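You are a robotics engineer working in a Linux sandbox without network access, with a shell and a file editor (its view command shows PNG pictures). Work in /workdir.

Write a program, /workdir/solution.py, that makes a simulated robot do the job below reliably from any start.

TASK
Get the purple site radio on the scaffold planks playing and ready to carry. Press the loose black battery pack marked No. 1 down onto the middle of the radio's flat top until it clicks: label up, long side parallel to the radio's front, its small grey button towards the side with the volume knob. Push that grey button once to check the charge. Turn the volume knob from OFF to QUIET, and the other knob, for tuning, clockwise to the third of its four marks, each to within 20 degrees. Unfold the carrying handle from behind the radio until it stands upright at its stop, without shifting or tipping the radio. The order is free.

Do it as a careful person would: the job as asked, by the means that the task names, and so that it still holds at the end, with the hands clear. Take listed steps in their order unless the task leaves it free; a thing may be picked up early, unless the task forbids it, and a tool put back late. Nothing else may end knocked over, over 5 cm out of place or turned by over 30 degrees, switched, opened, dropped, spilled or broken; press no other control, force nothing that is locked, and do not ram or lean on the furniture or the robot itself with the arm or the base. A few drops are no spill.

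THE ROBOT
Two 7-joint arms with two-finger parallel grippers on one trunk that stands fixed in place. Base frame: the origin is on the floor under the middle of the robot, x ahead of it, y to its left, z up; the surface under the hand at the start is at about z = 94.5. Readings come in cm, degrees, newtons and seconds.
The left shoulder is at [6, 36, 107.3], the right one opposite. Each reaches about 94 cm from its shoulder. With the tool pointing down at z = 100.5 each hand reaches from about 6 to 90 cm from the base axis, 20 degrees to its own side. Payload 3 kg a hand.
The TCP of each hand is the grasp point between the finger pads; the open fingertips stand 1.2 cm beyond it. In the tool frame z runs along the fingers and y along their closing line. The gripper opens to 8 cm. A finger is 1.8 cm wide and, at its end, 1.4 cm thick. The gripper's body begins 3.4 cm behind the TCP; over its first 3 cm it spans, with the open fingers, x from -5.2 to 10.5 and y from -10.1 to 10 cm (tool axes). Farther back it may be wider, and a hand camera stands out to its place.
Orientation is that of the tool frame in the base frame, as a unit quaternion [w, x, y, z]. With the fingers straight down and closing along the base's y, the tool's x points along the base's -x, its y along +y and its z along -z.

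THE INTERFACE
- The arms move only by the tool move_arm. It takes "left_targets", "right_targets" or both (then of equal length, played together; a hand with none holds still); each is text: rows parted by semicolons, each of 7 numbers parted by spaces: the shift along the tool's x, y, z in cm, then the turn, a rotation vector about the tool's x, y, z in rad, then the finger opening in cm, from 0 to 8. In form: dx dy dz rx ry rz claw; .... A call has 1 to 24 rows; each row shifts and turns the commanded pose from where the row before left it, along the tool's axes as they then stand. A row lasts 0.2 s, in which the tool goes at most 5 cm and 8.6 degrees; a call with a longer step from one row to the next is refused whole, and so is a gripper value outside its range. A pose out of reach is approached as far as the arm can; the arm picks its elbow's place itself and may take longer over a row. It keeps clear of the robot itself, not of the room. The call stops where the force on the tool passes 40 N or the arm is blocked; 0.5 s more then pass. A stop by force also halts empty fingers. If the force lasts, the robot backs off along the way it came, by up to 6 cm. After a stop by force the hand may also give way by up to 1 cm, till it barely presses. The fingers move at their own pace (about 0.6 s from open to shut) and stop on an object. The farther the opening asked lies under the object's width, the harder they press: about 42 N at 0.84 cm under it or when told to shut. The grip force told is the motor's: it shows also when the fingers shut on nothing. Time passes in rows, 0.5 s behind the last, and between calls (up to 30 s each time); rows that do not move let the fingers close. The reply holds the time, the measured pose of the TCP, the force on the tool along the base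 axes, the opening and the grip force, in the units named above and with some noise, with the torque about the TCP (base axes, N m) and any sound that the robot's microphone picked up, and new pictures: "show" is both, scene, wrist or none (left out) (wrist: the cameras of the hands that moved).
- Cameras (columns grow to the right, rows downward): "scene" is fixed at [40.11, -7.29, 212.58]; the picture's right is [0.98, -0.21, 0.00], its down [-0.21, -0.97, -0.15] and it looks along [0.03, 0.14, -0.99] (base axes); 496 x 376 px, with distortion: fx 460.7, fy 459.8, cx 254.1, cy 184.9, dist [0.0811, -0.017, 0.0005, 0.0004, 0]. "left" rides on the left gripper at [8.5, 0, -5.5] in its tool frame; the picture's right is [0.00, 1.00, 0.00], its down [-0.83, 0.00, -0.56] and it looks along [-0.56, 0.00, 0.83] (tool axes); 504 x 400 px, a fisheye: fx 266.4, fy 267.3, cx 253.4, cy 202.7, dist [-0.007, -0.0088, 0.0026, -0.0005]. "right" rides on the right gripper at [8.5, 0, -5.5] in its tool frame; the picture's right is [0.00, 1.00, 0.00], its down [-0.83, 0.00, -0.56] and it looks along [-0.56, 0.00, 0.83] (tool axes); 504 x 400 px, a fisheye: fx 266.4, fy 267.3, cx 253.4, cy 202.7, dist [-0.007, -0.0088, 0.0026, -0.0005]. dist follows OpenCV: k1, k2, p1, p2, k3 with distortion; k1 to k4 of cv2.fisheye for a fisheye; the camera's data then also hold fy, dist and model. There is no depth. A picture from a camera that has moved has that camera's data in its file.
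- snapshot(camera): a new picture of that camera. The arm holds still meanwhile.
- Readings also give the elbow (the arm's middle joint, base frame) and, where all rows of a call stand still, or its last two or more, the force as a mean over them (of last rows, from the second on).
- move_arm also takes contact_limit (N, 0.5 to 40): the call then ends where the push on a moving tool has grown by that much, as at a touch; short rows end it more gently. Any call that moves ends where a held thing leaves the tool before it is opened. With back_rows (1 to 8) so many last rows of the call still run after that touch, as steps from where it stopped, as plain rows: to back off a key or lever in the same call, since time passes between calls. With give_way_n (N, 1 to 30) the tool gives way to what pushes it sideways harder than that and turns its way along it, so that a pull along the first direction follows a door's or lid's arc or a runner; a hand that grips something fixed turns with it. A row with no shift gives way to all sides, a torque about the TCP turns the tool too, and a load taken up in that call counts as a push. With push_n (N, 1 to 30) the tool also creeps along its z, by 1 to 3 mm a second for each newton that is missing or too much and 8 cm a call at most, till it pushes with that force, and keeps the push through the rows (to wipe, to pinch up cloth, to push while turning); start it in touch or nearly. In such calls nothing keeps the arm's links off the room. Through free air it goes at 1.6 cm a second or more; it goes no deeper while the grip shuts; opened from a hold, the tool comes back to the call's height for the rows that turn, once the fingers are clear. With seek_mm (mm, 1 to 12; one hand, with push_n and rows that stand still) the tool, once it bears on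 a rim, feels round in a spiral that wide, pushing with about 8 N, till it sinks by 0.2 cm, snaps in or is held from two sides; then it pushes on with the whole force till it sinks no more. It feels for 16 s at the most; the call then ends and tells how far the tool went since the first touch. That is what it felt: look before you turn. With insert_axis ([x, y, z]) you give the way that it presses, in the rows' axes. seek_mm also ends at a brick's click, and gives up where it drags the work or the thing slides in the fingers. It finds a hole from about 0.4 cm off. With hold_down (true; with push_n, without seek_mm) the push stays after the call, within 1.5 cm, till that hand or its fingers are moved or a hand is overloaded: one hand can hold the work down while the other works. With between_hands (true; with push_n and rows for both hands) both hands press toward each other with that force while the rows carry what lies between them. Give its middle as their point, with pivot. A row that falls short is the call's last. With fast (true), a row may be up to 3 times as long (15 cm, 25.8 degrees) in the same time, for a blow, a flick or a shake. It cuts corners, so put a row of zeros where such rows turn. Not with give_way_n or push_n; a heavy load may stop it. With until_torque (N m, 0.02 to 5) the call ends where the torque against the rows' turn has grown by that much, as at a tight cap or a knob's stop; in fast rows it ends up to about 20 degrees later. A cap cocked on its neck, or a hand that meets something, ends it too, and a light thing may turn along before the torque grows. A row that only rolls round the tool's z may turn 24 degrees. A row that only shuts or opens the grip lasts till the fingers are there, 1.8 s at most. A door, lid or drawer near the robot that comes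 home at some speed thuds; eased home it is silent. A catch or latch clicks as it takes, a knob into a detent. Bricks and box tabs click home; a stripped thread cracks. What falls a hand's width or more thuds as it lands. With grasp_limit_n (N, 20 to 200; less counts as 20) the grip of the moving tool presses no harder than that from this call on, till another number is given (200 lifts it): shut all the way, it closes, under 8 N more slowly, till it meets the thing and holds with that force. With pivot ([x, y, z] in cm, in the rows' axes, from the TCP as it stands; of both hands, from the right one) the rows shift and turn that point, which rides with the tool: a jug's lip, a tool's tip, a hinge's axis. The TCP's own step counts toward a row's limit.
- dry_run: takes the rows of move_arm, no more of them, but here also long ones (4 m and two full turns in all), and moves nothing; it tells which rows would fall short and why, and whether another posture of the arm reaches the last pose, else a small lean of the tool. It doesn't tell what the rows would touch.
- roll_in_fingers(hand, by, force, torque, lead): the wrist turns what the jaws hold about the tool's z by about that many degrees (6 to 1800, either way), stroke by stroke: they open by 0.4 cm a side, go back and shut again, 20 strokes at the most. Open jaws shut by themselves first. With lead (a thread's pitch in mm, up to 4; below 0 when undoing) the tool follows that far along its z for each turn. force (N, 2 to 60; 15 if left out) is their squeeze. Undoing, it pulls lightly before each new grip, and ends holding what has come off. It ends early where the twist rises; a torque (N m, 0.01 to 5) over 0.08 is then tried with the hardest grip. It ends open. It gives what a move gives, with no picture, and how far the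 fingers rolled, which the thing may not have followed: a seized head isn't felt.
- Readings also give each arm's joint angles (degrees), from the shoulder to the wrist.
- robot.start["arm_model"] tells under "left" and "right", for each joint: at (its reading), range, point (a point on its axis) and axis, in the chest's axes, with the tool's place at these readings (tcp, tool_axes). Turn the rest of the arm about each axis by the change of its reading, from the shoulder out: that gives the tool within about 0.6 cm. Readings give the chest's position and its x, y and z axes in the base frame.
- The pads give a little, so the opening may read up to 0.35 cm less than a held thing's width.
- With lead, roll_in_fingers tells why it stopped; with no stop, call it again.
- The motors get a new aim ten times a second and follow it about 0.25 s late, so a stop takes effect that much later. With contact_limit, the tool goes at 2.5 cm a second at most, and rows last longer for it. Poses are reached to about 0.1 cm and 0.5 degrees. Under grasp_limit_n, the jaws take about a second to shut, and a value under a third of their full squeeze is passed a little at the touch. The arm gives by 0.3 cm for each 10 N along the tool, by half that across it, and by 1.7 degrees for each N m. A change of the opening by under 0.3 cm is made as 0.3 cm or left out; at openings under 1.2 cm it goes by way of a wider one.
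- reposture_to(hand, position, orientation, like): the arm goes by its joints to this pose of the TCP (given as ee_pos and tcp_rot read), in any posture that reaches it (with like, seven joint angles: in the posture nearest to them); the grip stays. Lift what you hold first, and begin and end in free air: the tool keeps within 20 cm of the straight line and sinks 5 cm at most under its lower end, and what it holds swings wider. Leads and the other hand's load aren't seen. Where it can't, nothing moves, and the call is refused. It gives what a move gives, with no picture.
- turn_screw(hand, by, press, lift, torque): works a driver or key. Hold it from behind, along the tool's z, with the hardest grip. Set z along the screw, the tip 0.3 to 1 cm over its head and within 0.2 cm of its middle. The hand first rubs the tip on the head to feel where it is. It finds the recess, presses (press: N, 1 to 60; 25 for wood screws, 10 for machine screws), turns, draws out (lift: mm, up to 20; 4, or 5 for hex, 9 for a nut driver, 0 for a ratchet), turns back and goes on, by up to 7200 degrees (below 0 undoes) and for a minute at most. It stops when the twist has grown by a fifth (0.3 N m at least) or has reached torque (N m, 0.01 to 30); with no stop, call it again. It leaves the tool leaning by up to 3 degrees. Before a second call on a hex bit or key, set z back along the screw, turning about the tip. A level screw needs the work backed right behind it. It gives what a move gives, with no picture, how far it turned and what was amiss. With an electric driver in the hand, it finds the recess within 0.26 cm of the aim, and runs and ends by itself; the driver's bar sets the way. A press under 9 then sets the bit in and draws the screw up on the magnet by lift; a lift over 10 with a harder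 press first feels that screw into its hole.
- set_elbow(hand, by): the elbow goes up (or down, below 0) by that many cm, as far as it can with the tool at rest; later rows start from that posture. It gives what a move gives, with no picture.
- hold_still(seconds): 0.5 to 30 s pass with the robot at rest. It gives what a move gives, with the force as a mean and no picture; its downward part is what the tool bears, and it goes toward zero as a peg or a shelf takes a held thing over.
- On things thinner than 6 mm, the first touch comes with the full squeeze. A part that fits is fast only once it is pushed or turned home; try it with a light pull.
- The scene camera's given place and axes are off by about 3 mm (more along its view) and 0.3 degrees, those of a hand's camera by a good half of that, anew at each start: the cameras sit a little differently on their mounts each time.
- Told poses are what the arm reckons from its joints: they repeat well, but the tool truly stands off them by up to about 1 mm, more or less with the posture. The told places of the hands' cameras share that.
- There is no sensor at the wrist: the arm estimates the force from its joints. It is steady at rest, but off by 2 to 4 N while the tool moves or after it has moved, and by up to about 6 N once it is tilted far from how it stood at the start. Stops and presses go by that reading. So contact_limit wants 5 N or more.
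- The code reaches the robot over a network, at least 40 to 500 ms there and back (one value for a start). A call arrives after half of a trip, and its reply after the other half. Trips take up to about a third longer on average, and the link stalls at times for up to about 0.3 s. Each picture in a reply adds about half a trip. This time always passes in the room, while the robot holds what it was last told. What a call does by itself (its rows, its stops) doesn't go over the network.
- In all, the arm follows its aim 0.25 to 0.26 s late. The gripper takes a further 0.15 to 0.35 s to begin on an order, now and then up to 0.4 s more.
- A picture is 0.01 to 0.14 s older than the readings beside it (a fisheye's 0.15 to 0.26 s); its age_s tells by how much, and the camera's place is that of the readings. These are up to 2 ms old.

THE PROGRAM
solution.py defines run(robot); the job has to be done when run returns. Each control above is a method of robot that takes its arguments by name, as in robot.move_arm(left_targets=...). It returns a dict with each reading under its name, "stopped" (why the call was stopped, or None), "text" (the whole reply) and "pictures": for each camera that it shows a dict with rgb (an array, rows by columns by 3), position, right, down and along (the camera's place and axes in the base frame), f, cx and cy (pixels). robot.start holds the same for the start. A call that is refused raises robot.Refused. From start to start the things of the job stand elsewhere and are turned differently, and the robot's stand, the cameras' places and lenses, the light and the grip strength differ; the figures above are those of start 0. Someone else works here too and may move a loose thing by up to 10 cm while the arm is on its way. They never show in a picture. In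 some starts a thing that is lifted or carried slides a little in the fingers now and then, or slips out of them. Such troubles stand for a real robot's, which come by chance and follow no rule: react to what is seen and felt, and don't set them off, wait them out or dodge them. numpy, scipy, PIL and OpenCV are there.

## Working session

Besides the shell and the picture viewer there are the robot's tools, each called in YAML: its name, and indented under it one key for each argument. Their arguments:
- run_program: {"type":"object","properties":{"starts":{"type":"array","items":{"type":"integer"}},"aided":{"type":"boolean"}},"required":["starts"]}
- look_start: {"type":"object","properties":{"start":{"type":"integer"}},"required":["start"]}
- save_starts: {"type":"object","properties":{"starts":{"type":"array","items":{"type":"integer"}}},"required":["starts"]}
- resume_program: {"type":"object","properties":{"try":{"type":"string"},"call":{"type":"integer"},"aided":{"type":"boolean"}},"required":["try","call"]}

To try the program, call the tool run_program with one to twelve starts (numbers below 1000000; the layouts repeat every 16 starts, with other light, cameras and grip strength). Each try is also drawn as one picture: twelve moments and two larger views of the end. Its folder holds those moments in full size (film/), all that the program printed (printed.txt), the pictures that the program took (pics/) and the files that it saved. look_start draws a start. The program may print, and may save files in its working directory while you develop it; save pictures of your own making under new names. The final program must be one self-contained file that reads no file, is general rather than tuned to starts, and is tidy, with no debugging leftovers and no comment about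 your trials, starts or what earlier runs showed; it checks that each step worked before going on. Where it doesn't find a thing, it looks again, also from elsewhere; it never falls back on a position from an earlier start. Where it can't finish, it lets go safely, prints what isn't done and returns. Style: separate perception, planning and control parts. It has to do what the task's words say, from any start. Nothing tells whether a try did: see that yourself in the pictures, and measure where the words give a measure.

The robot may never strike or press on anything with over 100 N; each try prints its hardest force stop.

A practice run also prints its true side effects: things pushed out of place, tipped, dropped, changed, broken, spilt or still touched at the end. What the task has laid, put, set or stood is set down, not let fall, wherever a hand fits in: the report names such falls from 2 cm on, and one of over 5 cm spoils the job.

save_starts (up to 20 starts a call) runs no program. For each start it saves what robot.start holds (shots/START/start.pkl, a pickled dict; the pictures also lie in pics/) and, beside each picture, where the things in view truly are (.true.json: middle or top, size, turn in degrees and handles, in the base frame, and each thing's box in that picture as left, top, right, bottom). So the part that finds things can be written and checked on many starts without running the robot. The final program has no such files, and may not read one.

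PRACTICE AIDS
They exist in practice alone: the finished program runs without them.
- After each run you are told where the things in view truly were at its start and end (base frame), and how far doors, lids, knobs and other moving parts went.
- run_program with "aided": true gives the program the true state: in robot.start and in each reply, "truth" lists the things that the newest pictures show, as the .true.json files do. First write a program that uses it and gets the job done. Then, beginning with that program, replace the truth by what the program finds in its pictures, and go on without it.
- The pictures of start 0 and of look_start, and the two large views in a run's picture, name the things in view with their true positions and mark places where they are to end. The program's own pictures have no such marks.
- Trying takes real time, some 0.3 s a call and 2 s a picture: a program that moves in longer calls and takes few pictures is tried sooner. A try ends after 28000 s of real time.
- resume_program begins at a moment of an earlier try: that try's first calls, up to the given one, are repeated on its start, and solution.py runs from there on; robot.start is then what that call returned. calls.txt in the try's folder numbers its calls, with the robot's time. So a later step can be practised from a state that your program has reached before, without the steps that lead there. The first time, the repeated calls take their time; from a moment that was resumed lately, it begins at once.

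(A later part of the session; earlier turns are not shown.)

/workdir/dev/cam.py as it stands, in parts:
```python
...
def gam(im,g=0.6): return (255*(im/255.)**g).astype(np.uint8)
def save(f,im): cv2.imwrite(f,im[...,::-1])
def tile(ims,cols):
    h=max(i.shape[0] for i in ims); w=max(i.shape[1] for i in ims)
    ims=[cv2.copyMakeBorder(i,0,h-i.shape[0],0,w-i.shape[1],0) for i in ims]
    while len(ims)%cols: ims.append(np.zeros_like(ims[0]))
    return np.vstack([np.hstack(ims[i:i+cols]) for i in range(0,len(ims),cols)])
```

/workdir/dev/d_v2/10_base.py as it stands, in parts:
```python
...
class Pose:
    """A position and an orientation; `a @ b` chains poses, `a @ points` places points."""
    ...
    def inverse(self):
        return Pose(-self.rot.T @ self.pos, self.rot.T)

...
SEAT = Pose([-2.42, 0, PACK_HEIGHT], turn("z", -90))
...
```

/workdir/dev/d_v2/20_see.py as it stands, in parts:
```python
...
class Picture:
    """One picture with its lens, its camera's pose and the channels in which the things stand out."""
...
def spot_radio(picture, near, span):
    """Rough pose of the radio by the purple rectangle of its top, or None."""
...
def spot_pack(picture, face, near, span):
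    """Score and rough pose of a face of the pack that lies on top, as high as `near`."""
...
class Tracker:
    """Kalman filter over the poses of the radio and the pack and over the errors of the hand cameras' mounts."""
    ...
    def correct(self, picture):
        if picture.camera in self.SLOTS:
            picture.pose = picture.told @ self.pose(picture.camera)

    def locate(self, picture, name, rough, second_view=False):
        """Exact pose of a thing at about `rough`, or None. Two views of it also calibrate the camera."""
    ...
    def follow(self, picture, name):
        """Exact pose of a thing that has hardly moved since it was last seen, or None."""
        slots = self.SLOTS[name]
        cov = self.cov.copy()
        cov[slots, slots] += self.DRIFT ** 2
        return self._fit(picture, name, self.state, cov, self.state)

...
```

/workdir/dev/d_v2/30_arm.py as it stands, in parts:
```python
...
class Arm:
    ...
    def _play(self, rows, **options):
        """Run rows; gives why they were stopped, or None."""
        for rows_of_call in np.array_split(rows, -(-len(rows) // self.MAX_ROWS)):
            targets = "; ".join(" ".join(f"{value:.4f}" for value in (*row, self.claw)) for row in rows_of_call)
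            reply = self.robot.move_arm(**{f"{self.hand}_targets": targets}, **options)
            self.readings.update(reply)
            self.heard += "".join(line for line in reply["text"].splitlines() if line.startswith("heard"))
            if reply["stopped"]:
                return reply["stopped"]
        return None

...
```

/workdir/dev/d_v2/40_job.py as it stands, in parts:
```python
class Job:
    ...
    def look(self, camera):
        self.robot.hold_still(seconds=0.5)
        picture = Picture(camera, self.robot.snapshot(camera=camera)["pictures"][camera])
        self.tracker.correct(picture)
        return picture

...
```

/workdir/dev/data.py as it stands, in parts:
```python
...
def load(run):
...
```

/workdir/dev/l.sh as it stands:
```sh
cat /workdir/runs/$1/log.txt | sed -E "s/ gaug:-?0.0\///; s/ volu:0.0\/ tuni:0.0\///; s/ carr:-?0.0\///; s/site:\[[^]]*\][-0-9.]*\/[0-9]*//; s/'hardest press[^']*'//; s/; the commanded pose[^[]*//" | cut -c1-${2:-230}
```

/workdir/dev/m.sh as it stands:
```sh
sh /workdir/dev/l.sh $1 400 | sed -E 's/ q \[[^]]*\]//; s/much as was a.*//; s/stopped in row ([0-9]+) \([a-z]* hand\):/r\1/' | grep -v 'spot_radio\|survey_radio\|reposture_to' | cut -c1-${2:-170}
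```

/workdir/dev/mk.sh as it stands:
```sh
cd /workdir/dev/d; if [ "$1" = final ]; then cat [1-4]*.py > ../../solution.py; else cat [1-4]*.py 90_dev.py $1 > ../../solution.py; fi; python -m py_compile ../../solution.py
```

run_program:
  starts: [1001,1002,1003,1004,1005,1006,1007,1008]

```text
start 1001: the program ran to its end; ended at 538 s after 295 calls; force stops 0; side effects: none; picture: runs/040_start1001/film.png
truly, at the start (base frame, cm): site radio middle [52.7, 11.0, 108.3], turned -90.0 degrees; battery gauge button middle [51.0, -13.0, 100.7], slid to -0.0 (shut 0.0, open 0.3); radio volume knob middle [44.6, 16.0, 108.0], turned to 0.0 degrees (shut 0.0, open 180.0); radio tuning knob middle [44.6, 6.0, 108.0], turned to 0.0 degrees (shut 0.0, open 210.0); radio carrying handle middle [72.3, 11.0, 118.8], turned to -0.0 degrees (shut 0.0, open 90.0)
truly, at the end (base frame, cm): site radio middle [52.4, 11.0, 108.3], turned -90.0 degrees; battery gauge button middle [50.9, 13.0, 126.9], slid to -0.0 (shut 0.0, open 0.3); radio volume knob middle [44.2, 16.0, 107.8], turned to 90.0 degrees (shut 0.0, open 180.0); radio tuning knob middle [44.3, 6.0, 107.8], turned to 139.7 degrees (shut 0.0, open 210.0); radio carrying handle middle [59.4, 11.1, 131.1], turned to 90.0 degrees (shut 0.0, open 90.0); screw gun bit middle [33.2, 37.8, 98.2], turned to -0.2 degrees (shut 0.0, open 360.0); battery pack middle [51.0, 11.0, 123.6], turned -90.0 degrees
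truly, parts that move: battery gauge button slides from 0 (shut) to 3 (open) mm: -0 at the start, -0 to 2.4 on the way, -0 at the end; radio volume knob turns from 0 (shut) to 180 (open) degrees: 0 at the start, 0 to 90.1 on the way, 90 at the end; radio tuning knob turns from 0 (shut) to 210 (open) degrees: 0 at the start, 0 to 139.7 on the way, 139.7 at the end; radio carrying handle turns from 0 (shut) to 90 (open) degrees: -0 at the start, -0 to 90 on the way, 90 at the end; screw gun bit turns from 0 (shut) to 360 (open) degrees: -0.2 at the start, -0.2 to -0.2 on the way, -0.2 at the end; laser pendulum switch turns from 0 (shut) to 60 (open) degrees: -0 at the start, -0 to -0 on the way, -0 at the end; screw gun trigger slides from 0 (shut) to 8 (open) mm: -0 at the start, -0 to -0 on the way, -0 at the end; bit case lid turns from 0 (shut) to 120 (open) degrees: -0 at the start, -0 to -0 on the way, -0 at the end

start 1002: the program ran to its end; ended at 377 s after 198 calls; force stops 0; side effects: none; picture: runs/040_start1002/film.png
truly, at the start (base frame, cm): site radio middle [51.6, 17.1, 108.3], turned -92.0 degrees; radio volume knob middle [43.6, 22.4, 108.0], turned to 0.0 degrees (shut 0.0, open 180.0); radio tuning knob middle [43.3, 12.4, 108.0], turned to 0.0 degrees (shut 0.0, open 210.0); radio carrying handle middle [71.2, 16.6, 118.8], turned to -0.0 degrees (shut 0.0, open 90.0)
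truly, at the end (base frame, cm): site radio middle [51.4, 17.1, 108.3], turned -92.0 degrees; battery gauge button middle [50.0, 19.2, 126.9], slid to -0.0 (shut 0.0, open 0.3); radio volume knob middle [43.4, 22.4, 107.8], turned to 90.0 degrees (shut 0.0, open 180.0); radio tuning knob middle [43.1, 12.4, 107.8], turned to 139.7 degrees (shut 0.0, open 210.0); radio carrying handle middle [58.3, 16.9, 131.1], turned to 90.0 degrees (shut 0.0, open 90.0); battery pack middle [50.0, 17.2, 123.6], turned -92.0 degrees; screw gun bit middle [28.2, 47.8, 98.2], turned to -0.2 degrees (shut 0.0, open 360.0); steel straightedge middle [26.8, -50.0, 96.2], turned 0.0 degrees
truly, parts that move: radio volume knob turns from 0 (shut) to 180 (open) degrees: 0 at the start, 0 to 90.2 on the way, 90 at the end; radio tuning knob turns from 0 (shut) to 210 (open) degrees: 0 at the start, 0 to 139.7 on the way, 139.7 at the end; radio carrying handle turns from 0 (shut) to 90 (open) degrees: -0 at the start, -0 to 90 on the way, 90 at the end; screw gun bit turns from 0 (shut) to 360 (open) degrees: -0.2 at the start, -0.2 to -0.2 on the way, -0.2 at the end; battery gauge button slides from 0 (shut) to 3 (open) mm: -0 at the start, -0 to 2.5 on the way, -0 at the end; laser pendulum switch turns from 0 (shut) to 60 (open) degrees: -0 at the start, -0 to -0 on the way, -0 at the end; screw gun trigger slides from 0 (shut) to 8 (open) mm: -0 at the start, -0 to -0 on the way, -0 at the end; bit case lid turns from 0 (shut) to 120 (open) degrees: -0 at the start, -0 to -0 on the way, -0 at the end

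start 1003: the program ran to its end; ended at 437 s after 232 calls; force stops 0; side effects: none; picture: runs/040_start1003/film.png
truly, at the start (base frame, cm): site radio middle [56.6, 12.5, 108.3], turned -90.0 degrees; battery gauge button middle [46.0, -18.0, 100.7], slid to -0.0 (shut 0.0, open 0.3); radio volume knob middle [48.5, 17.5, 108.0], turned to 0.0 degrees (shut 0.0, open 180.0); radio tuning knob middle [48.5, 7.5, 108.0], turned to 0.0 degrees (shut 0.0, open 210.0); radio carrying handle middle [76.2, 12.5, 118.8], turned to -0.0 degrees (shut 0.0, open 90.0)
truly, at the end (base frame, cm): site radio middle [56.3, 12.5, 108.3], turned -90.0 degrees; battery gauge button middle [54.8, 14.5, 126.9], slid to -0.0 (shut 0.0, open 0.3); radio volume knob middle [48.1, 17.5, 107.8], turned to 90.0 degrees (shut 0.0, open 180.0); radio tuning knob middle [48.2, 7.5, 107.8], turned to 140.2 degrees (shut 0.0, open 210.0); radio carrying handle middle [63.2, 12.6, 131.1], turned to 90.0 degrees (shut 0.0, open 90.0); screw gun bit middle [28.2, 32.8, 98.2], turned to -0.2 degrees (shut 0.0, open 360.0)
truly, parts that move: battery gauge button slides from 0 (shut) to 3 (open) mm: -0 at the start, -0 to 2.1 on the way, -0 at the end; radio volume knob turns from 0 (shut) to 180 (open) degrees: 0 at the start, 0 to 90 on the way, 90 at the end; radio tuning knob turns from 0 (shut) to 210 (open) degrees: 0 at the start, 0 to 140.2 on the way, 140.2 at the end; radio carrying handle turns from 0 (shut) to 90 (open) degrees: -0 at the start, -0 to 90 on the way, 90 at the end; screw gun bit turns from 0 (shut) to 360 (open) degrees: -0.2 at the start, -0.2 to -0.2 on the way, -0.2 at the end; screw gun trigger slides from 0 (shut) to 8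 (open) mm: -0 at the start, -0 to -0 on the way, -0 at the end; laser pendulum switch turns from 0 (shut) to 60 (open) degrees: -0 at the start, -0 to -0 on the way, -0 at the end; screw gun direction switch turns from 0 (shut) to 60 (open) degrees: 0 at the start, 0 to 0 on the way, 0 at the end

start 1004: the program ran to its end; ended at 326 s after 179 calls; force stops 0; side effects: none; picture: runs/040_start1004/film.png
truly, at the start (base frame, cm): site radio middle [53.0, 11.0, 108.3], turned -90.0 degrees; radio volume knob middle [44.9, 16.0, 108.0], turned to 0.0 degrees (shut 0.0, open 180.0); radio tuning knob middle [44.9, 6.0, 108.0], turned to 0.0 degrees (shut 0.0, open 210.0); radio carrying handle middle [72.6, 11.0, 118.8], turned to -0.0 degrees (shut 0.0, open 90.0)
truly, at the end (base frame, cm): site radio middle [52.7, 11.0, 108.3], turned -90.0 degrees; battery gauge button middle [51.3, 13.0, 126.9], slid to -0.0 (shut 0.0, open 0.3); radio volume knob middle [44.6, 16.0, 107.8], turned to 90.0 degrees (shut 0.0, open 180.0); radio tuning knob middle [44.6, 6.0, 107.8], turned to 140.0 degrees (shut 0.0, open 210.0); radio carrying handle middle [59.7, 11.0, 131.1], turned to 90.0 degrees (shut 0.0, open 90.0); screw gun bit middle [28.2, 37.8, 98.2], turned to -0.2 degrees (shut 0.0, open 360.0); battery pack middle [51.3, 11.0, 123.6], turned -90.0 degrees
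truly, parts that move: radio volume knob turns from 0 (shut) to 180 (open) degrees: 0 at the start, 0 to 90 on the way, 90 at the end; radio tuning knob turns from 0 (shut) to 210 (open) degrees: 0 at the start, 0 to 140 on the way, 140 at the end; radio carrying handle turns from 0 (shut) to 90 (open) degrees: -0 at the start, -0 to 90 on the way, 90 at the end; screw gun bit turns from 0 (shut) to 360 (open) degrees: -0.2 at the start, -0.2 to -0.2 on the way, -0.2 at the end; battery gauge button slides from 0 (shut) to 3 (open) mm: -0 at the start, -0 to 2.5 on the way, -0 at the end; laser pendulum switch turns from 0 (shut) to 60 (open) degrees: -0 at the start, -0 to -0 on the way, -0 at the end; screw gun trigger slides from 0 (shut) to 8 (open) mm: -0 at the start, -0 to -0 on the way, -0 at the end; bit case lid turns from 0 (shut) to 120 (open) degrees: -0 at the start, -0 to -0 on the way, -0 at the end

start 1005: the program ran to its end; ended at 454 s after 230 calls; force stops 0; side effects: none; picture: runs/040_start1005/film.png
truly, at the start (base frame, cm): site radio middle [61.6, 15.5, 108.3], turned -90.0 degrees; battery gauge button middle [51.0, -3.0, 100.7], slid to -0.0 (shut 0.0, open 0.3); radio volume knob middle [53.5, 20.5, 108.0], turned to 0.0 degrees (shut 0.0, open 180.0); radio tuning knob middle [53.5, 10.5, 108.0], turned to 0.0 degrees (shut 0.0, open 210.0); radio carrying handle middle [81.2, 15.5, 118.8], turned to -0.0 degrees (shut 0.0, open 90.0)
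truly, at the end (base frame, cm): site radio middle [61.3, 15.6, 108.3], turned -90.0 degrees; battery gauge button middle [59.6, 17.5, 126.9], slid to -0.0 (shut 0.0, open 0.3); radio volume knob middle [53.1, 20.5, 107.8], turned to 90.0 degrees (shut 0.0, open 180.0); radio tuning knob middle [53.2, 10.5, 107.8], turned to 139.2 degrees (shut 0.0, open 210.0); radio carrying handle middle [68.3, 15.6, 131.1], turned to 90.0 degrees (shut 0.0, open 90.0); screw gun bit middle [33.2, 47.8, 98.2], turned to -0.2 degrees (shut 0.0, open 360.0)
truly, parts that move: battery gauge button slides from 0 (shut) to 3 (open) mm: -0 at the start, -0 to -0 on the way, -0 at the end; radio volume knob turns from 0 (shut) to 180 (open) degrees: 0 at the start, 0 to 90.2 on the way, 90 at the end; radio tuning knob turns from 0 (shut) to 210 (open) degrees: 0 at the start, 0 to 139.4 on the way, 139.2 at the end; radio carrying handle turns from 0 (shut) to 90 (open) degrees: -0 at the start, -0 to 90 on the way, 90 at the end; screw gun bit turns from 0 (shut) to 360 (open) degrees: -0.2 at the start, -0.2 to -0.2 on the way, -0.2 at the end; laser pendulum switch turns from 0 (shut) to 60 (open) degrees: -0 at the start, -0 to -0 on the way, -0 at the end; bit case lid turns from 0 (shut) to 120 (open) degrees: -0 at the start, -0 to -0 on the way, -0 at the end
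Not done: the charge is not checked: the pack is not seen on its seat

start 1006: the program ran to its end; ended at 393 s after 214 calls; force stops 0; side effects: none; picture: runs/040_start1006/film.png
truly, at the start (base frame, cm): site radio middle [56.6, 9.0, 108.3], turned -90.0 degrees; battery gauge button middle [46.0, -18.0, 100.7], slid to -0.0 (shut 0.0, open 0.3); radio volume knob middle [48.5, 14.0, 108.0], turned to 0.0 degrees (shut 0.0, open 180.0); radio tuning knob middle [48.5, 4.0, 108.0], turned to 0.0 degrees (shut 0.0, open 210.0); radio carrying handle middle [76.2, 9.0, 118.8], turned to -0.0 degrees (shut 0.0, open 90.0)
truly, at the end (base frame, cm): site radio middle [56.4, 9.0, 108.3], turned -90.0 degrees; battery gauge button middle [54.9, 11.0, 126.9], slid to -0.0 (shut 0.0, open 0.3); radio volume knob middle [48.3, 14.0, 107.8], turned to 90.0 degrees (shut 0.0, open 180.0); radio tuning knob middle [48.3, 4.0, 107.8], turned to 139.9 degrees (shut 0.0, open 210.0); radio carrying handle middle [63.4, 9.0, 131.1], turned to 90.0 degrees (shut 0.0, open 90.0); screw gun bit middle [28.2, 32.8, 98.2], turned to -0.2 degrees (shut 0.0, open 360.0); screw gun trigger middle [39.4, 43.6, 98.1], slid to -0.0 (shut 0.0, open 0.8)
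truly, parts that move: battery gauge button slides from 0 (shut) to 3 (open) mm: -0 at the start, -0 to 2.1 on the way, -0 at the end; radio volume knob turns from 0 (shut) to 180 (open) degrees: 0 at the start, 0 to 90 on the way, 90 at the end; radio tuning knob turns from 0 (shut) to 210 (open) degrees: 0 at the start, 0 to 139.9 on the way, 139.9 at the end; radio carrying handle turns from 0 (shut) to 90 (open) degrees: -0 at the start, -0 to 90 on the way, 90 at the end; screw gun bit turns from 0 (shut) to 360 (open) degrees: -0.2 at the start, -0.2 to -0.2 on the way, -0.2 at the end; screw gun trigger slides from 0 (shut) to 8 (open) mm: -0 at the start, -0 to -0 on the way, -0 at the end; laser pendulum switch turns from 0 (shut) to 60 (open) degrees: -0 at the start, -0 to -0 on the way, -0 at the end; bit case lid turns from 0 (shut) to 120 (open) degrees: -0 at the start, -0 to -0 on the way, -0 at the end

start 1007: the program ran to its end; ended at 295 s after 169 calls; force stops 0; side effects: none; picture: runs/040_start1007/film.png
truly, at the start (base frame, cm): site radio middle [56.6, 9.0, 108.3], turned -90.0 degrees; battery gauge button middle [46.0, -18.0, 100.7], slid to -0.0 (shut 0.0, open 0.3); radio volume knob middle [48.5, 14.0, 108.0], turned to 0.0 degrees (shut 0.0, open 180.0); radio tuning knob middle [48.5, 4.0, 108.0], turned to 0.0 degrees (shut 0.0, open 210.0); radio carrying handle middle [76.2, 9.0, 118.8], turned to -0.0 degrees (shut 0.0, open 90.0)
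truly, at the end (base frame, cm): site radio middle [56.2, 9.1, 108.3], turned -89.0 degrees; battery gauge button middle [54.8, 11.0, 126.9], slid to -0.0 (shut 0.0, open 0.3); radio volume knob middle [48.1, 14.0, 107.8], turned to 90.1 degrees (shut 0.0, open 180.0); radio tuning knob middle [48.2, 4.0, 107.8], turned to 139.4 degrees (shut 0.0, open 210.0); radio carrying handle middle [63.2, 9.1, 131.1], turned to 90.0 degrees (shut 0.0, open 90.0); screw gun bit middle [28.2, 32.8, 98.2], turned to -0.2 degrees (shut 0.0, open 360.0); screw gun trigger middle [39.4, 43.6, 98.1], slid to -0.0 (shut 0.0, open 0.8)
truly, parts that move: battery gauge button slides from 0 (shut) to 3 (open) mm: -0 at the start, -0 to 2.6 on the way, -0 at the end; radio volume knob turns from 0 (shut) to 180 (open) degrees: 0 at the start, 0 to 90.4 on the way, 90.1 at the end; radio tuning knob turns from 0 (shut) to 210 (open) degrees: 0 at the start, 0 to 139.4 on the way, 139.4 at the end; radio carrying handle turns from 0 (shut) to 90 (open) degrees: -0 at the start, -0 to 90 on the way, 90 at the end; screw gun bit turns from 0 (shut) to 360 (open) degrees: -0.2 at the start, -0.2 to -0.2 on the way, -0.2 at the end; screw gun trigger slides from 0 (shut) to 8 (open) mm: -0 at the start, -0 to -0 on the way, -0 at the end; laser pendulum switch turns from 0 (shut) to 60 (open) degrees: -0 at the start, -0 to -0 on the way, -0 at the end; bit case lid turns from 0 (shut) to 120 (open) degrees: -0 at the start, -0 to -0 on the way, -0 at the end

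start 1008: the program ran to its end; ended at 547 s after 305 calls; force stops 1, the hardest at 40 N; side effects: none; picture: runs/040_start1008/film.png
truly, at the start (base frame, cm): site radio middle [54.3, 11.0, 108.3], turned -90.0 degrees; radio volume knob middle [46.2, 16.0, 108.0], turned to 0.0 degrees (shut 0.0, open 180.0); radio tuning knob middle [46.2, 6.0, 108.0], turned to 0.0 degrees (shut 0.0, open 210.0); radio carrying handle middle [73.9, 11.0, 118.8], turned to -0.0 degrees (shut 0.0, open 90.0)
truly, at the end (base frame, cm): site radio middle [54.0, 11.0, 108.3], turned -90.0 degrees; battery gauge button middle [52.6, 13.0, 126.9], slid to -0.0 (shut 0.0, open 0.3); radio volume knob middle [45.9, 16.0, 107.8], turned to 90.0 degrees (shut 0.0, open 180.0); radio tuning knob middle [45.9, 6.0, 107.8], turned to 139.4 degrees (shut 0.0, open 210.0); radio carrying handle middle [61.0, 11.1, 131.1], turned to 90.0 degrees (shut 0.0, open 90.0); screw gun bit middle [33.2, 37.8, 98.2], turned to -0.2 degrees (shut 0.0, open 360.0)
truly, parts that move: radio volume knob turns from 0 (shut) to 180 (open) degrees: 0 at the start, 0 to 90.1 on the way, 90 at the end; radio tuning knob turns from 0 (shut) to 210 (open) degrees: 0 at the start, 0 to 139.8 on the way, 139.4 at the end; radio carrying handle turns from 0 (shut) to 90 (open) degrees: -0 at the start, -0 to 90 on the way, 90 at the end; screw gun bit turns from 0 (shut) to 360 (open) degrees: -0.2 at the start, -0.2 to -0.2 on the way, -0.2 at the end; battery gauge button slides from 0 (shut) to 3 (open) mm: -0 at the start, -0 to 2.6 on the way, -0 at the end; laser pendulum switch turns from 0 (shut) to 60 (open) degrees: -0 at the start, -0 to -0 on the way, -0 at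 the end; screw gun trigger slides from 0 (shut) to 8 (open) mm: -0 at the start, -0 to -0 on the way, -0 at the end; bit case lid turns from 0 (shut) to 120 (open) degrees: -0 at the start, -0 to -0 on the way, -0 at the end
```

```bash
cd /workdir/runs/040_start1005; ls pics | grep -v json | tr '\n' ' '; echo; cat calls.txt | awk '{printf "%s:%s ", $1, $4}' | sed 's/move_arm/m/g; s/hold_still/h/g' ; echo; ls ../../dev
```

```text
000_left.png 000_right.png 000_scene.png 005_scene.png 009_left.png 013_left.png 018_scene.png 022_right.png 026_right.png 032_right.png 044_right.png 058_right.png 064_right.png 077_right.png 083_right.png 096_right.png 124_scene.png 127_left.png 133_left.png 152_left.png 157_scene.png 160_left.png 163_left.png 167_left.png 171_scene.png 174_left.png 177_left.png 180_left.png 185_scene.png 188_left.png 191_left.png 200_right.png 212_right.png 223_right.png 229_scene.png 232_left.png 235_left.png 239_left.png 262_left.png 
1:m 2:m 3:h 4:snapshot 5:m 6:h 7:snapshot 8:m 9:h 10:snapshot 11:m 12:reposture_to 13:h 14:snapshot 15:m 16:h 17:snapshot 18:m 19:h 20:snapshot 21:m 22:m 23:m 24:h 25:snapshot 26:m 27:m 28:m 29:m 30:m 31:m 32:m 33:h 34:snapshot 35:m 36:m 37:m 38:m 39:m 40:m 41:m 42:m 43:h 44:snapshot 45:m 46:m 47:m 48:h 49:snapshot 50:m 51:m 52:m 53:m 54:m 55:m 56:m 57:m 58:h 59:snapshot 60:m 61:m 62:m 63:h 64:snapshot 65:m 66:m 67:m 68:m 69:m 70:m 71:m 72:m 73:h 74:snapshot 75:m 76:m 77:m 78:m 79:m 80:m 81:m 82:m 83:m 84:m 85:m 86:m 87:m 88:m 89:m 90:m 91:m 92:m 93:m 94:m 95:m 96:reposture_to 97:h 98:snapshot 99:m 100:h 101:snapshot 102:m 103:m 104:m 105:h 106:snapshot 107:m 108:m 109:m 110:m 111:m 112:m 113:m 114:m 115:m 116:m 117:m 118:m 119:m 120:m 121:m 122:h 123:snapshot 124:m 125:reposture_to 126:h 127:snapshot 128:m 129:h 130:snapshot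 131:m 132:h 133:snapshot 134:m 135:h 136:snapshot 137:m 138:reposture_to 139:h 140:snapshot 141:m 142:h 143:snapshot 144:m 145:h 146:snapshot 147:m 148:h 149:snapshot 150:m 151:reposture_to 152:h 153:snapshot 154:m 155:h 156:snapshot 157:m 158:h 159:snapshot 160:m 161:reposture_to 162:m 163:m 164:m 165:m 166:h 167:snapshot 168:m 169:m 170:m 171:m 172:m 173:m 174:m 175:m 176:m 177:h 178:snapshot 179:m 180:m 181:m 182:m 183:m 184:m 185:m 186:m 187:h 188:snapshot 189:m 190:m 191:m 192:h 193:snapshot 194:m 195:h 196:snapshot 197:m 198:h 199:snapshot 200:m 201:m 202:h 203:snapshot 204:m 205:m 206:m 207:m 208:m 209:m 210:m 211:m 212:m 213:m 214:m 215:m 216:m 217:m 218:m 219:m 220:m 221:m 222:m 223:h 224:snapshot 225:m 226:m 227:m 228:m 229:m 230:reposture_to 
cam.py
ctl0.py
d
d_v1
d_v2
data.py
e1.py
e2.py
e3.py
e4.py
e5.py
e6.py
e7.py
e8.py
e9.py
ed.py
k.sh
kin.py
l.sh
last.py
lg.sh
lg2.sh
m.sh
mk.sh
mont.py
res.sh
show.py
t1.py
t10.py
t11.py
t12.py
t13.py
t14.py
t15.py
t16.py
t17.py
t18.py
t19.py
t2.py
t20.py
t21.py
t22.py
t23.py
t24.py
t25.py
t3.py
t4.py
t5.py
t6.py
t7.py
t8.py
t9.py
x_drop.py
x_res.py
x_tip.py
x_tip2.py
```

```bash
cd /workdir/dev; cat > pm.py <<'EOF'
import sys,glob,os
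from cam import *
out,sc,cols=sys.argv[1],float(sys.argv[2]),int(sys.argv[3]); ims=[]
for a in sys.argv[4:]:
    run,idx=a.split(':')
    fs=sorted(glob.glob(f'/workdir/runs/{run}/pics/*.png'))
    if idx!='all': fs=[f for i in idx.split(',') for f in fs if os.path.basename(f).startswith(i)]
    for f in fs:
        im=gam(cv2.imread(f)[...,::-1],0.75); im=np.ascontiguousarray(cv2.resize(im,(504,400)))
        cv2.putText(im,os.path.basename(f)[:-4],(5,28),0,1,(255,255,0),2); ims.append(im)
save(out,cv2.resize(tile(ims,cols),None,fx=sc,fy=sc,interpolation=cv2.INTER_CUBIC if sc>1 else cv2.INTER_AREA))
EOF
python pm.py /tmp/a.png 1 3 040_start1005:133,152,163,167,177,180; cat ../runs/040_start1005/pics/152_left.json
```

```text
{"position": [60.61, 23.91, 139.27], "right": [1.0, 0.0007, -0.0043], "down": [0.0029, -0.8267, 0.5626], "along": [-0.0032, -0.5626, -0.8267], "f": 266.4, "cx": 253.4, "cy": 202.7, "fy": 267.3, "dist": [-0.007, -0.0088, 0.0026, -0.0005], "model": "fisheye", "age_s": 0.236}
```

View /tmp/a.png

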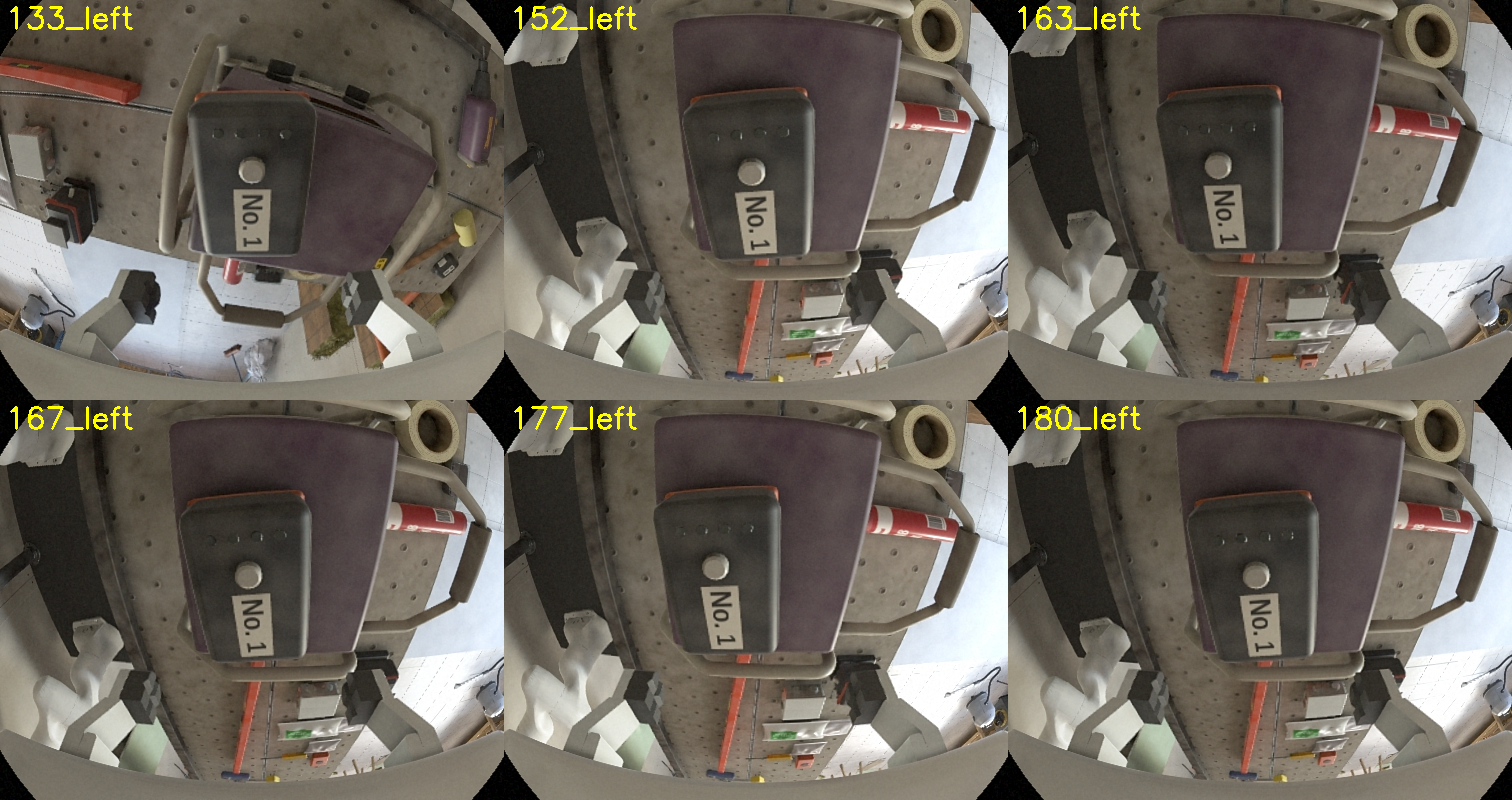

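```bash
cd /workdir/dev; cp ../solution.py final_v1.py; sh mk.sh
```

```text
(no output)
```

run_program:
  starts: [1005,1008]
  aided: true

```text
start 1005: the program ran to its end; ended at 409 s after 202 calls; force stops 0; side effects: none; picture: runs/041_start1005/film.png
truly, at the start (base frame, cm): site radio middle [61.6, 15.5, 108.3], turned -90.0 degrees; battery gauge button middle [51.0, -3.0, 100.7], slid to -0.0 (shut 0.0, open 0.3); radio volume knob middle [53.5, 20.5, 108.0], turned to 0.0 degrees (shut 0.0, open 180.0); radio tuning knob middle [53.5, 10.5, 108.0], turned to 0.0 degrees (shut 0.0, open 210.0); radio carrying handle middle [81.2, 15.5, 118.8], turned to -0.0 degrees (shut 0.0, open 90.0)
truly, at the end (base frame, cm): site radio middle [61.4, 15.5, 108.3], turned -90.0 degrees; battery gauge button middle [59.9, 17.5, 126.9], slid to -0.0 (shut 0.0, open 0.3); radio volume knob middle [53.2, 20.5, 107.8], turned to 90.0 degrees (shut 0.0, open 180.0); radio tuning knob middle [53.2, 10.5, 107.8], turned to 139.4 degrees (shut 0.0, open 210.0); radio carrying handle middle [68.4, 15.5, 131.1], turned to 90.0 degrees (shut 0.0, open 90.0); screw gun bit middle [33.2, 47.8, 98.2], turned to -0.2 degrees (shut 0.0, open 360.0)
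truly, parts that move: battery gauge button slides from 0 (shut) to 3 (open) mm: -0 at the start, -0 to 2.2 on the way, -0 at the end; radio volume knob turns from 0 (shut) to 180 (open) degrees: 0 at the start, 0 to 90.2 on the way, 90 at the end; radio tuning knob turns from 0 (shut) to 210 (open) degrees: 0 at the start, 0 to 139.7 on the way, 139.4 at the end; radio carrying handle turns from 0 (shut) to 90 (open) degrees: -0 at the start, -0 to 90 on the way, 90 at the end; screw gun bit turns from 0 (shut) to 360 (open) degrees: -0.2 at the start, -0.2 to -0.2 on the way, -0.2 at the end; laser pendulum switch turns from 0 (shut) to 60 (open) degrees: -0 at the start, -0 to -0 on the way, -0 at the end; bit case lid turns from 0 (shut) to 120 (open) degrees: -0 at the start, -0 to -0 on the way, -0 at the end

start 1008: the program ran to its end; ended at 318 s after 177 calls; force stops 0; side effects: none; picture: runs/041_start1008/film.png
truly, at the start (base frame, cm): site radio middle [54.3, 11.0, 108.3], turned -90.0 degrees; radio volume knob middle [46.2, 16.0, 108.0], turned to 0.0 degrees (shut 0.0, open 180.0); radio tuning knob middle [46.2, 6.0, 108.0], turned to 0.0 degrees (shut 0.0, open 210.0); radio carrying handle middle [73.9, 11.0, 118.8], turned to -0.0 degrees (shut 0.0, open 90.0)
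truly, at the end (base frame, cm): site radio middle [54.1, 11.0, 108.3], turned -90.0 degrees; battery gauge button middle [52.7, 13.0, 126.9], slid to -0.0 (shut 0.0, open 0.3); radio volume knob middle [46.0, 16.0, 107.8], turned to 90.0 degrees (shut 0.0, open 180.0); radio tuning knob middle [46.0, 6.0, 107.8], turned to 140.0 degrees (shut 0.0, open 210.0); radio carrying handle middle [61.1, 11.0, 131.1], turned to 90.0 degrees (shut 0.0, open 90.0); screw gun bit middle [33.2, 37.8, 98.2], turned to -0.2 degrees (shut 0.0, open 360.0)
truly, parts that move: radio volume knob turns from 0 (shut) to 180 (open) degrees: 0 at the start, 0 to 90.3 on the way, 90 at the end; radio tuning knob turns from 0 (shut) to 210 (open) degrees: 0 at the start, 0 to 140 on the way, 140 at the end; radio carrying handle turns from 0 (shut) to 90 (open) degrees: -0 at the start, -0 to 90 on the way, 90 at the end; screw gun bit turns from 0 (shut) to 360 (open) degrees: -0.2 at the start, -0.2 to -0.2 on the way, -0.2 at the end; battery gauge button slides from 0 (shut) to 3 (open) mm: -0 at the start, -0 to 2.6 on the way, -0 at the end; laser pendulum switch turns from 0 (shut) to 60 (open) degrees: -0 at the start, -0 to -0 on the way, -0 at the end; screw gun trigger slides from 0 (shut) to 8 (open) mm: -0 at the start, -0 to -0 on the way, -0 at the end; bit case lid turns from 0 (shut) to 120 (open) degrees: -0 at the start, -0 to -0 on the way, -0 at the end
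```

```bash
cd /workdir/dev; cat > rp.py <<'EOF'
# offline helper: load saved pictures of a run
import json,glob,cv2,numpy as np,os
exec(open('/workdir/dev/final_v1.py').read()) if not os.environ.get('CUR') else exec(''.join(open(f).read() for f in sorted(glob.glob('/workdir/dev/d/[1-4]*.py'))))
np.set_printoptions(precision=2,suppress=True)
def pic(run,n,T):
    f=glob.glob(f'/workdir/runs/{run}/pics/{n:03d}_*.png')[0]; d=json.load(open(f[:-4]+'.json')); d['rgb']=cv2.imread(f)[...,::-1]
    p=Picture(os.path.basename(f)[4:-4],d); T.correct(p); return p
def sh(p): return p and (p.pos, Rotation.from_matrix(p.rot).as_euler('xyz',degrees=True))
EOF
cat > t30.py <<'EOF'
from rp import *
R='040_start1005'; T=Tracker()
def survey(a,b):
    r=Pose([62.9,15.5,120.7])
    for i,n in enumerate((a,b)):
        p=pic(R,n,T); r=spot_radio(p,r.pos,12); r=T.locate(p,'radio',r,i); print('radio',n,sh(r))
    return r
def pack(n,r,near):
    p=pic(R,n,T); s,k=spot_pack(p,'label',near,2.5); print(' spot',round(s,2),sh(k)); k=T.locate(p,'pack',k); r=T.follow(p,'radio') or r
    print(' pack',n,sh(k),'radio',sh(r),'rel',k and sh((r@SEAT).inverse()@k)); return r
r=survey(9,13)
k=np.array([60,10,126.5])
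for n in (127,133):
    p=pic(R,n,T); s,q=spot_pack(p,'label',k,12); k=q.pos; r=pack(n,r,k)
r=pack(152,r,(r@SEAT).pos)
r=survey(160,163); r=pack(167,r,(r@SEAT).pos)
r=survey(174,177); r=pack(180,r,(r@SEAT).pos)
EOF
python t30.py; sh m.sh 041_start1005 | sed -n '/snap.*left see_pack/,/check_charge/p' | cut -c1-170
```

```text
radio 9 (array([ 63.24,  15.27, 120.67]), array([0.06, 0.05, 0.08]))
radio 13 (array([ 62.96,  15.47, 120.66]), array([0.06, 0.05, 0.09]))
 spot 0.69 (array([ 59.23,   8.85, 126.5 ]), array([ 0.,  0., 14.]))
 pack 127 (array([ 59.3 ,   8.78, 126.42]), array([ 0.01,  0.02, 14.78])) radio (array([ 62.93,  15.42, 120.75]), array([ 0.11,  0.07, -0.  ])) rel (array([ 6.63, -1.21, -0.12]), array([ -0.12,  -0.02, 104.78]))
 spot 0.76 (array([ 59.23,   8.85, 126.5 ]), array([ 0.,  0., 14.]))
 pack 133 (array([ 59.3 ,   8.8 , 126.45]), array([ 0.  ,  0.01, 14.88])) radio (array([ 62.98,  15.46, 120.79]), array([0.11, 0.06, 0.17])) rel (array([ 6.63, -1.29, -0.14]), array([ -0.12,  -0.02, 104.72]))
 spot 0.8 (array([ 60.61,  15.62, 126.59]), array([  0.,   0., -86.]))
 pack 152 (array([ 60.58,  15.56, 126.53]), array([  0.  ,   0.01, -85.11])) radio (array([ 62.97,  15.47, 120.79]), array([0.1 , 0.12, 0.11])) rel (array([-0.11,  0.02, -0.07]), array([ 0.11, -0.1 ,  4.78]))
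radio 160 (array([ 63.01,  15.49, 120.73]), array([0.04, 0.04, 0.18]))
radio 163 (array([ 62.92,  15.51, 120.7 ]), array([-0.04,  0.04,  0.06]))
 spot 0.81 (array([ 60.6 ,  15.52, 126.5 ]), array([  0.,   0., -86.]))
 pack 167 (array([ 60.6 ,  15.56, 126.48]), array([ -0.  ,  -0.  , -85.11])) radio (array([ 62.94,  15.51, 120.69]), array([-0.02,  0.04, -0.11])) rel (array([-0.05,  0.08, -0.01]), array([0.04, 0.02, 5.01]))
radio 174 (array([ 62.99,  15.52, 120.75]), array([ 0.05, -0.01, -0.09]))
radio 177 (array([ 62.92,  15.52, 120.72]), array([ 0.03, -0.02, -0.16]))
 spot 0.81 (array([ 60.6 ,  15.53, 126.51]), array([  0.,   0., -86.]))
 pack 180 (array([ 60.6 ,  15.58, 126.49]), array([ -0.  ,  -0.  , -85.13])) radio (array([ 62.94,  15.52, 120.7 ]), array([ 0.04, -0.01, -0.23])) rel (array([-0.05,  0.09, -0.  ]), array([-0.01, -0.04,  5.09]))
#80 snap 12 left see_pack  batt:[59.4, 9.0, 123.6]15.0/0
    spot_pack 0.71 <[ 59.26   9.1  126.45] 16.0>
    locate <[ 59.35   9.06 126.39] 14.9>
    follow <[ 62.86  15.47 120.73] -0.2>
#81 l 4  > 172.5 [59.41, 9.0, 134.21] F [-0.3, 0.8, -0.4] w 8.0  
#82 l 1  > 173.5 [59.31, 9.08, 134.23] F [-0.5, 0.7, 0.8] w 8.0  
#83 l 3  > 174.9 [59.4, 9.14, 134.2] F [-0.9, 1.4, 0.3] w 8.0  
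#85 snap 13 left see_pack  batt:[59.4, 9.0, 123.6]15.0/0
    spot_pack 0.77 <[ 59.35   9.11 126.39] 14.0>
    locate <[ 59.36   9.08 126.35] 14.9>
    follow <[ 62.89  15.45 120.76] 0.1>
#86 l 2  > 178.2 [59.28, 9.04, 128.67] F [0.8, -0.4, -1.2] w 8.0  
#87 l 14 {'contact_limit': 8} > 181.8 [59.42, 9.06, 124.61] F [0.6, -0.3, 0.5] w 8.0  
#88 l 1 {'grasp_limit_n': 200} > 183.7 [59.42, 9.06, 124.62] F [0.8, -0.5, 0.1] w 7.19  
#89 l 22  > 188.9 [60.5, 15.41, 126.8] F [0.7, -0.5, -5.6] w 7.19  
#90 l 1  > 189.9 [60.41, 15.36, 126.83] F [0.9, -0.7, -6.5] w 7.19  
#91 l 24 {'contact_limit': 6} > 194.7 [60.46, 15.38, 124.79] F [-0.7, -0.1, -5.4] w 7.19 r20 CONTACT 
#92 l 15 {'push_n': 30} > 198.5 [60.31, 15.41, 124.62] F [-3.1, -1.0, 24.9] w 7.19  ['heard: snap']
#93 l 3  > 199.9 [60.31, 15.41, 124.62] F [-3.0, -1.0, 24.9] w 7.19  
#94 l 4  > 201.5 [60.35, 15.4, 124.61] F [-0.4, -1.1, 7.4] w 7.19  
#95 l 3  > 202.9 [60.35, 15.4, 124.61] F [-0.5, -1.1, 7.2] w 7.19  
#96 l 1  > 203.9 [60.41, 15.4, 124.63] F [-0.6, -0.8, 4.1] w 7.19  
#97 l 3  > 205.3 [60.41, 15.4, 124.63] F [-0.4, -1.1, 3.7] w 7.19  
#98 l 1  > 207.1 [60.44, 15.41, 124.65] F [0.0, -1.1, 0.7] w 8.0  
#99 l 5  > 208.9 [60.37, 15.36, 128.1] F [-1.1, 0.5, -1.3] w 8.0  
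#100 l 4  > 210.5 [60.52, 15.4, 133.92] F [0.3, 0.3, -2.7] w 8.0  
#102 snap 14 left see_pack  batt:[60.5, 15.5, 123.6]-90.0/0
    spot_pack 0.79 <[ 60.58  15.64 126.56] -90.0>
    locate <[ 60.59  15.56 126.5 ] -90.6>
    follow <[ 62.93  15.47 120.75] -0.1>
#103 l 14  > 216.0 [23.91, 41.97, 139.84] F [-0.3, 0.2, -0.6] w 8.0  
#106 snap 15 scene search_pictures 
#107 l 13  > 223.4 [63.05, 16.12, 133.98] F [-1.0, -0.7, 0.9] w 8.0  
    locate <[ 62.96  15.51 120.73] 0.1>
#110 l 14  > 228.8 [62.56, 15.25, 134.21] F [-0.3, -0.7, 0.8] w 8.0  
    locate <[ 62.9   15.53 120.7 ] -0.1>
#113 l 3  > 232.3 [60.55, 15.55, 133.81] F [-1.2, -0.4, -0.3] w 8.0  
#115 snap 18 left see_pack  batt:[60.5, 15.5, 123.6]-90.0/0
    spot_pack 0.80 <[ 60.58  15.54 126.5 ] -90.0>
    locate <[ 60.64  15.56 126.47] -90.6>
    follow <[ 62.96  15.52 120.68] -0.2>
#116 l 1 {'grasp_limit_n': 20} > 237.5 [60.55, 15.55, 133.8] F [-1.3, -0.3, -0.2] w 0.0  
#117 l 3  > 238.9 [60.67, 17.52, 128.96] F [-0.7, -1.7, -0.3] w 0.0  
#118 l 12 {'contact_limit': 9} > 242.1 [60.59, 17.53, 128.3] F [-0.9, 0.7, 1.5] w 0.0 r12 CONTACT 
#119 l 6  > 244.1 [60.76, 17.56, 133.14] F [-2.0, 1.9, -1.2] w 0.0  
#121 snap 19 left check_charge  batt:[60.5, 15.5, 123.6]-90.0/0
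```

```bash
cd /workdir/dev; sed -n 104,124p ../runs/040_start1005/calls.txt | tr '\n' ';'; cat > ../solution.py <<'EOF'
import numpy as np
from scipy.spatial.transform import Rotation
def run(robot):
    s=robot.start
    print(s['text'])
    w,x,y,z=s['left_tcp_rot']; R=Rotation.from_quat([x,y,z,w]).as_matrix(); print('heading',np.degrees(np.arctan2(R[1,1],R[0,1]))-90, R[:,2])
    r=robot.snapshot(camera='left')
    for t in r['truth']:
        if 'batt' in t['name'] or 'site' in t['name']: print(t)
EOF
```

```text
104 215.9 s move_arm;105 217.2 s hold_still;106 217.5 s snapshot;107 219.0 s move_arm;108 222.6 s move_arm;109 224.5 s move_arm;110 229.7 s move_arm;111 230.6 s move_arm;112 232.1 s move_arm;113 235.9 s move_arm;114 237.3 s move_arm;115 238.9 s move_arm;116 240.3 s move_arm;117 241.3 s move_arm;118 242.7 s move_arm;119 244.5 s move_arm;120 246.3 s move_arm;121 247.7 s move_arm;122 249.0 s hold_still;123 249.3 s snapshot;124 253.3 s move_arm;
```

resume_program:
  try: "040_start1005"
  call: 112
  aided: true

```text
start 1005: the program ran to its end; ended at 233 s after 1 calls; force stops 0; side effects: battery is still touched; picture: runs/042_start1005/film.png
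truly, at the start (base frame, cm): site radio middle [61.6, 15.5, 108.3], turned -90.0 degrees; battery gauge button middle [51.0, -3.0, 100.7], slid to -0.0 (shut 0.0, open 0.3); radio volume knob middle [53.5, 20.5, 108.0], turned to 0.0 degrees (shut 0.0, open 180.0); radio tuning knob middle [53.5, 10.5, 108.0], turned to 0.0 degrees (shut 0.0, open 210.0); radio carrying handle middle [81.2, 15.5, 118.8], turned to -0.0 degrees (shut 0.0, open 90.0)
truly, at the end (base frame, cm): site radio middle [61.6, 15.5, 108.3], turned -90.0 degrees; battery gauge button middle [60.3, 17.7, 126.9], slid to -0.0 (shut 0.0, open 0.3); radio volume knob middle [53.5, 20.5, 108.0], turned to 0.0 degrees (shut 0.0, open 180.0); radio tuning knob middle [53.5, 10.5, 108.0], turned to 0.0 degrees (shut 0.0, open 210.0); radio carrying handle middle [81.2, 15.5, 118.8], turned to -0.0 degrees (shut 0.0, open 90.0); battery pack middle [60.5, 15.7, 123.6], turned -85.0 degrees; adhesive cartridge middle [90.8, 14.2, 96.9], turned 93.0 degrees
truly, parts that move: battery gauge button slides from 0 (shut) to 3 (open) mm: -0 at the start, -0 to -0 on the way, -0 at the end; radio volume knob turns from 0 (shut) to 180 (open) degrees: 0 at the start, 0 to 0 on the way, 0 at the end; radio tuning knob turns from 0 (shut) to 210 (open) degrees: 0 at the start, 0 to 0 on the way, 0 at the end; radio carrying handle turns from 0 (shut) to 90 (open) degrees: -0 at the start, -0 to -0 on the way, -0 at the end; screw gun bit turns from 0 (shut) to 360 (open) degrees: -0.2 at the start, -0.2 to -0.2 on the way, -0.2 at the end; laser pendulum switch turns from 0 (shut) to 60 (open) degrees: -0 at the start, -0 to -0 on the way, -0 at the end
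time_s: 232.1
left_ee_pos: [60.48, 15.42, 126.87]
left_tcp_rot: [-0.004, 0.705, 0.709, 0.001]
left_force: [-0.8, 2.0, -6.6]
left_torque: [-0.09, -0.13, 0.01]
left_grip_width: 7.34
left_finger_force: 24.6
left_joint angles: [33.2, 6.1, -13.5, 81.8, 1.1, 92.5, -69.8]
left_elbow: [16.58, 31.4, 137.91]
right_ee_pos: [24.0, -41.98, 139.99]
right_tcp_rot: [0.0, 0.002, 1.0, 0.002]
right_force: [-0.4, -0.6, 0.6]
right_torque: [-0.06, -0.1, 0.06]
right_grip_width: 8.0
right_finger_force: 0.0
right_joint angles: [38.4, -56.3, -16.0, 107.5, -16.4, 126.5, 19.6]
right_elbow: [-9.7, -51.41, 131.39]
left joints allow a turn about the tool's z of: [140.0, -190.0]
chest position: [0.01, 0.0, 107.3]
chest axes: [[1.0, 0.0, 0.0], [0.0, 1.0, -0.0001], [0.0, 0.0001, 1.0]]
stopped in row 3 (left hand): the force on the tool changed by as much as was asked; the commanded pose now lies on the row's line, as far along as the tool got
heading -89.67498096388523 [-0.00426318  0.00705996 -0.99996599]
{'name': 'site radio', 'centre': [61.6, 15.5, 108.3], 'size': [27.2, 22.3, 28.0], 'yaw': -90.0, 'tilt': 0, 'foot_top_z': [94.3, 122.3]}
{'name': 'battery gauge button', 'centre': [60.3, 17.7, 126.9], 'moves': 'slides', 'axis': [0.0, 0.0, -1.0], 'now': -0.0, 'shut_open': [0.0, 0.3]}
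{'name': 'battery pack', 'centre': [60.5, 15.7, 123.6], 'size': [11.2, 7.2, 5.8], 'yaw': -85.0, 'tilt': 0, 'foot_top_z': [120.7, 126.5]}
```

```bash
cd /workdir/dev; python pm.py /tmp/a.png 0.42 8 040_start1008:all; python pm.py /tmp/b.png 0.42 8 040_start1001:all
```

```text
(no output)
```

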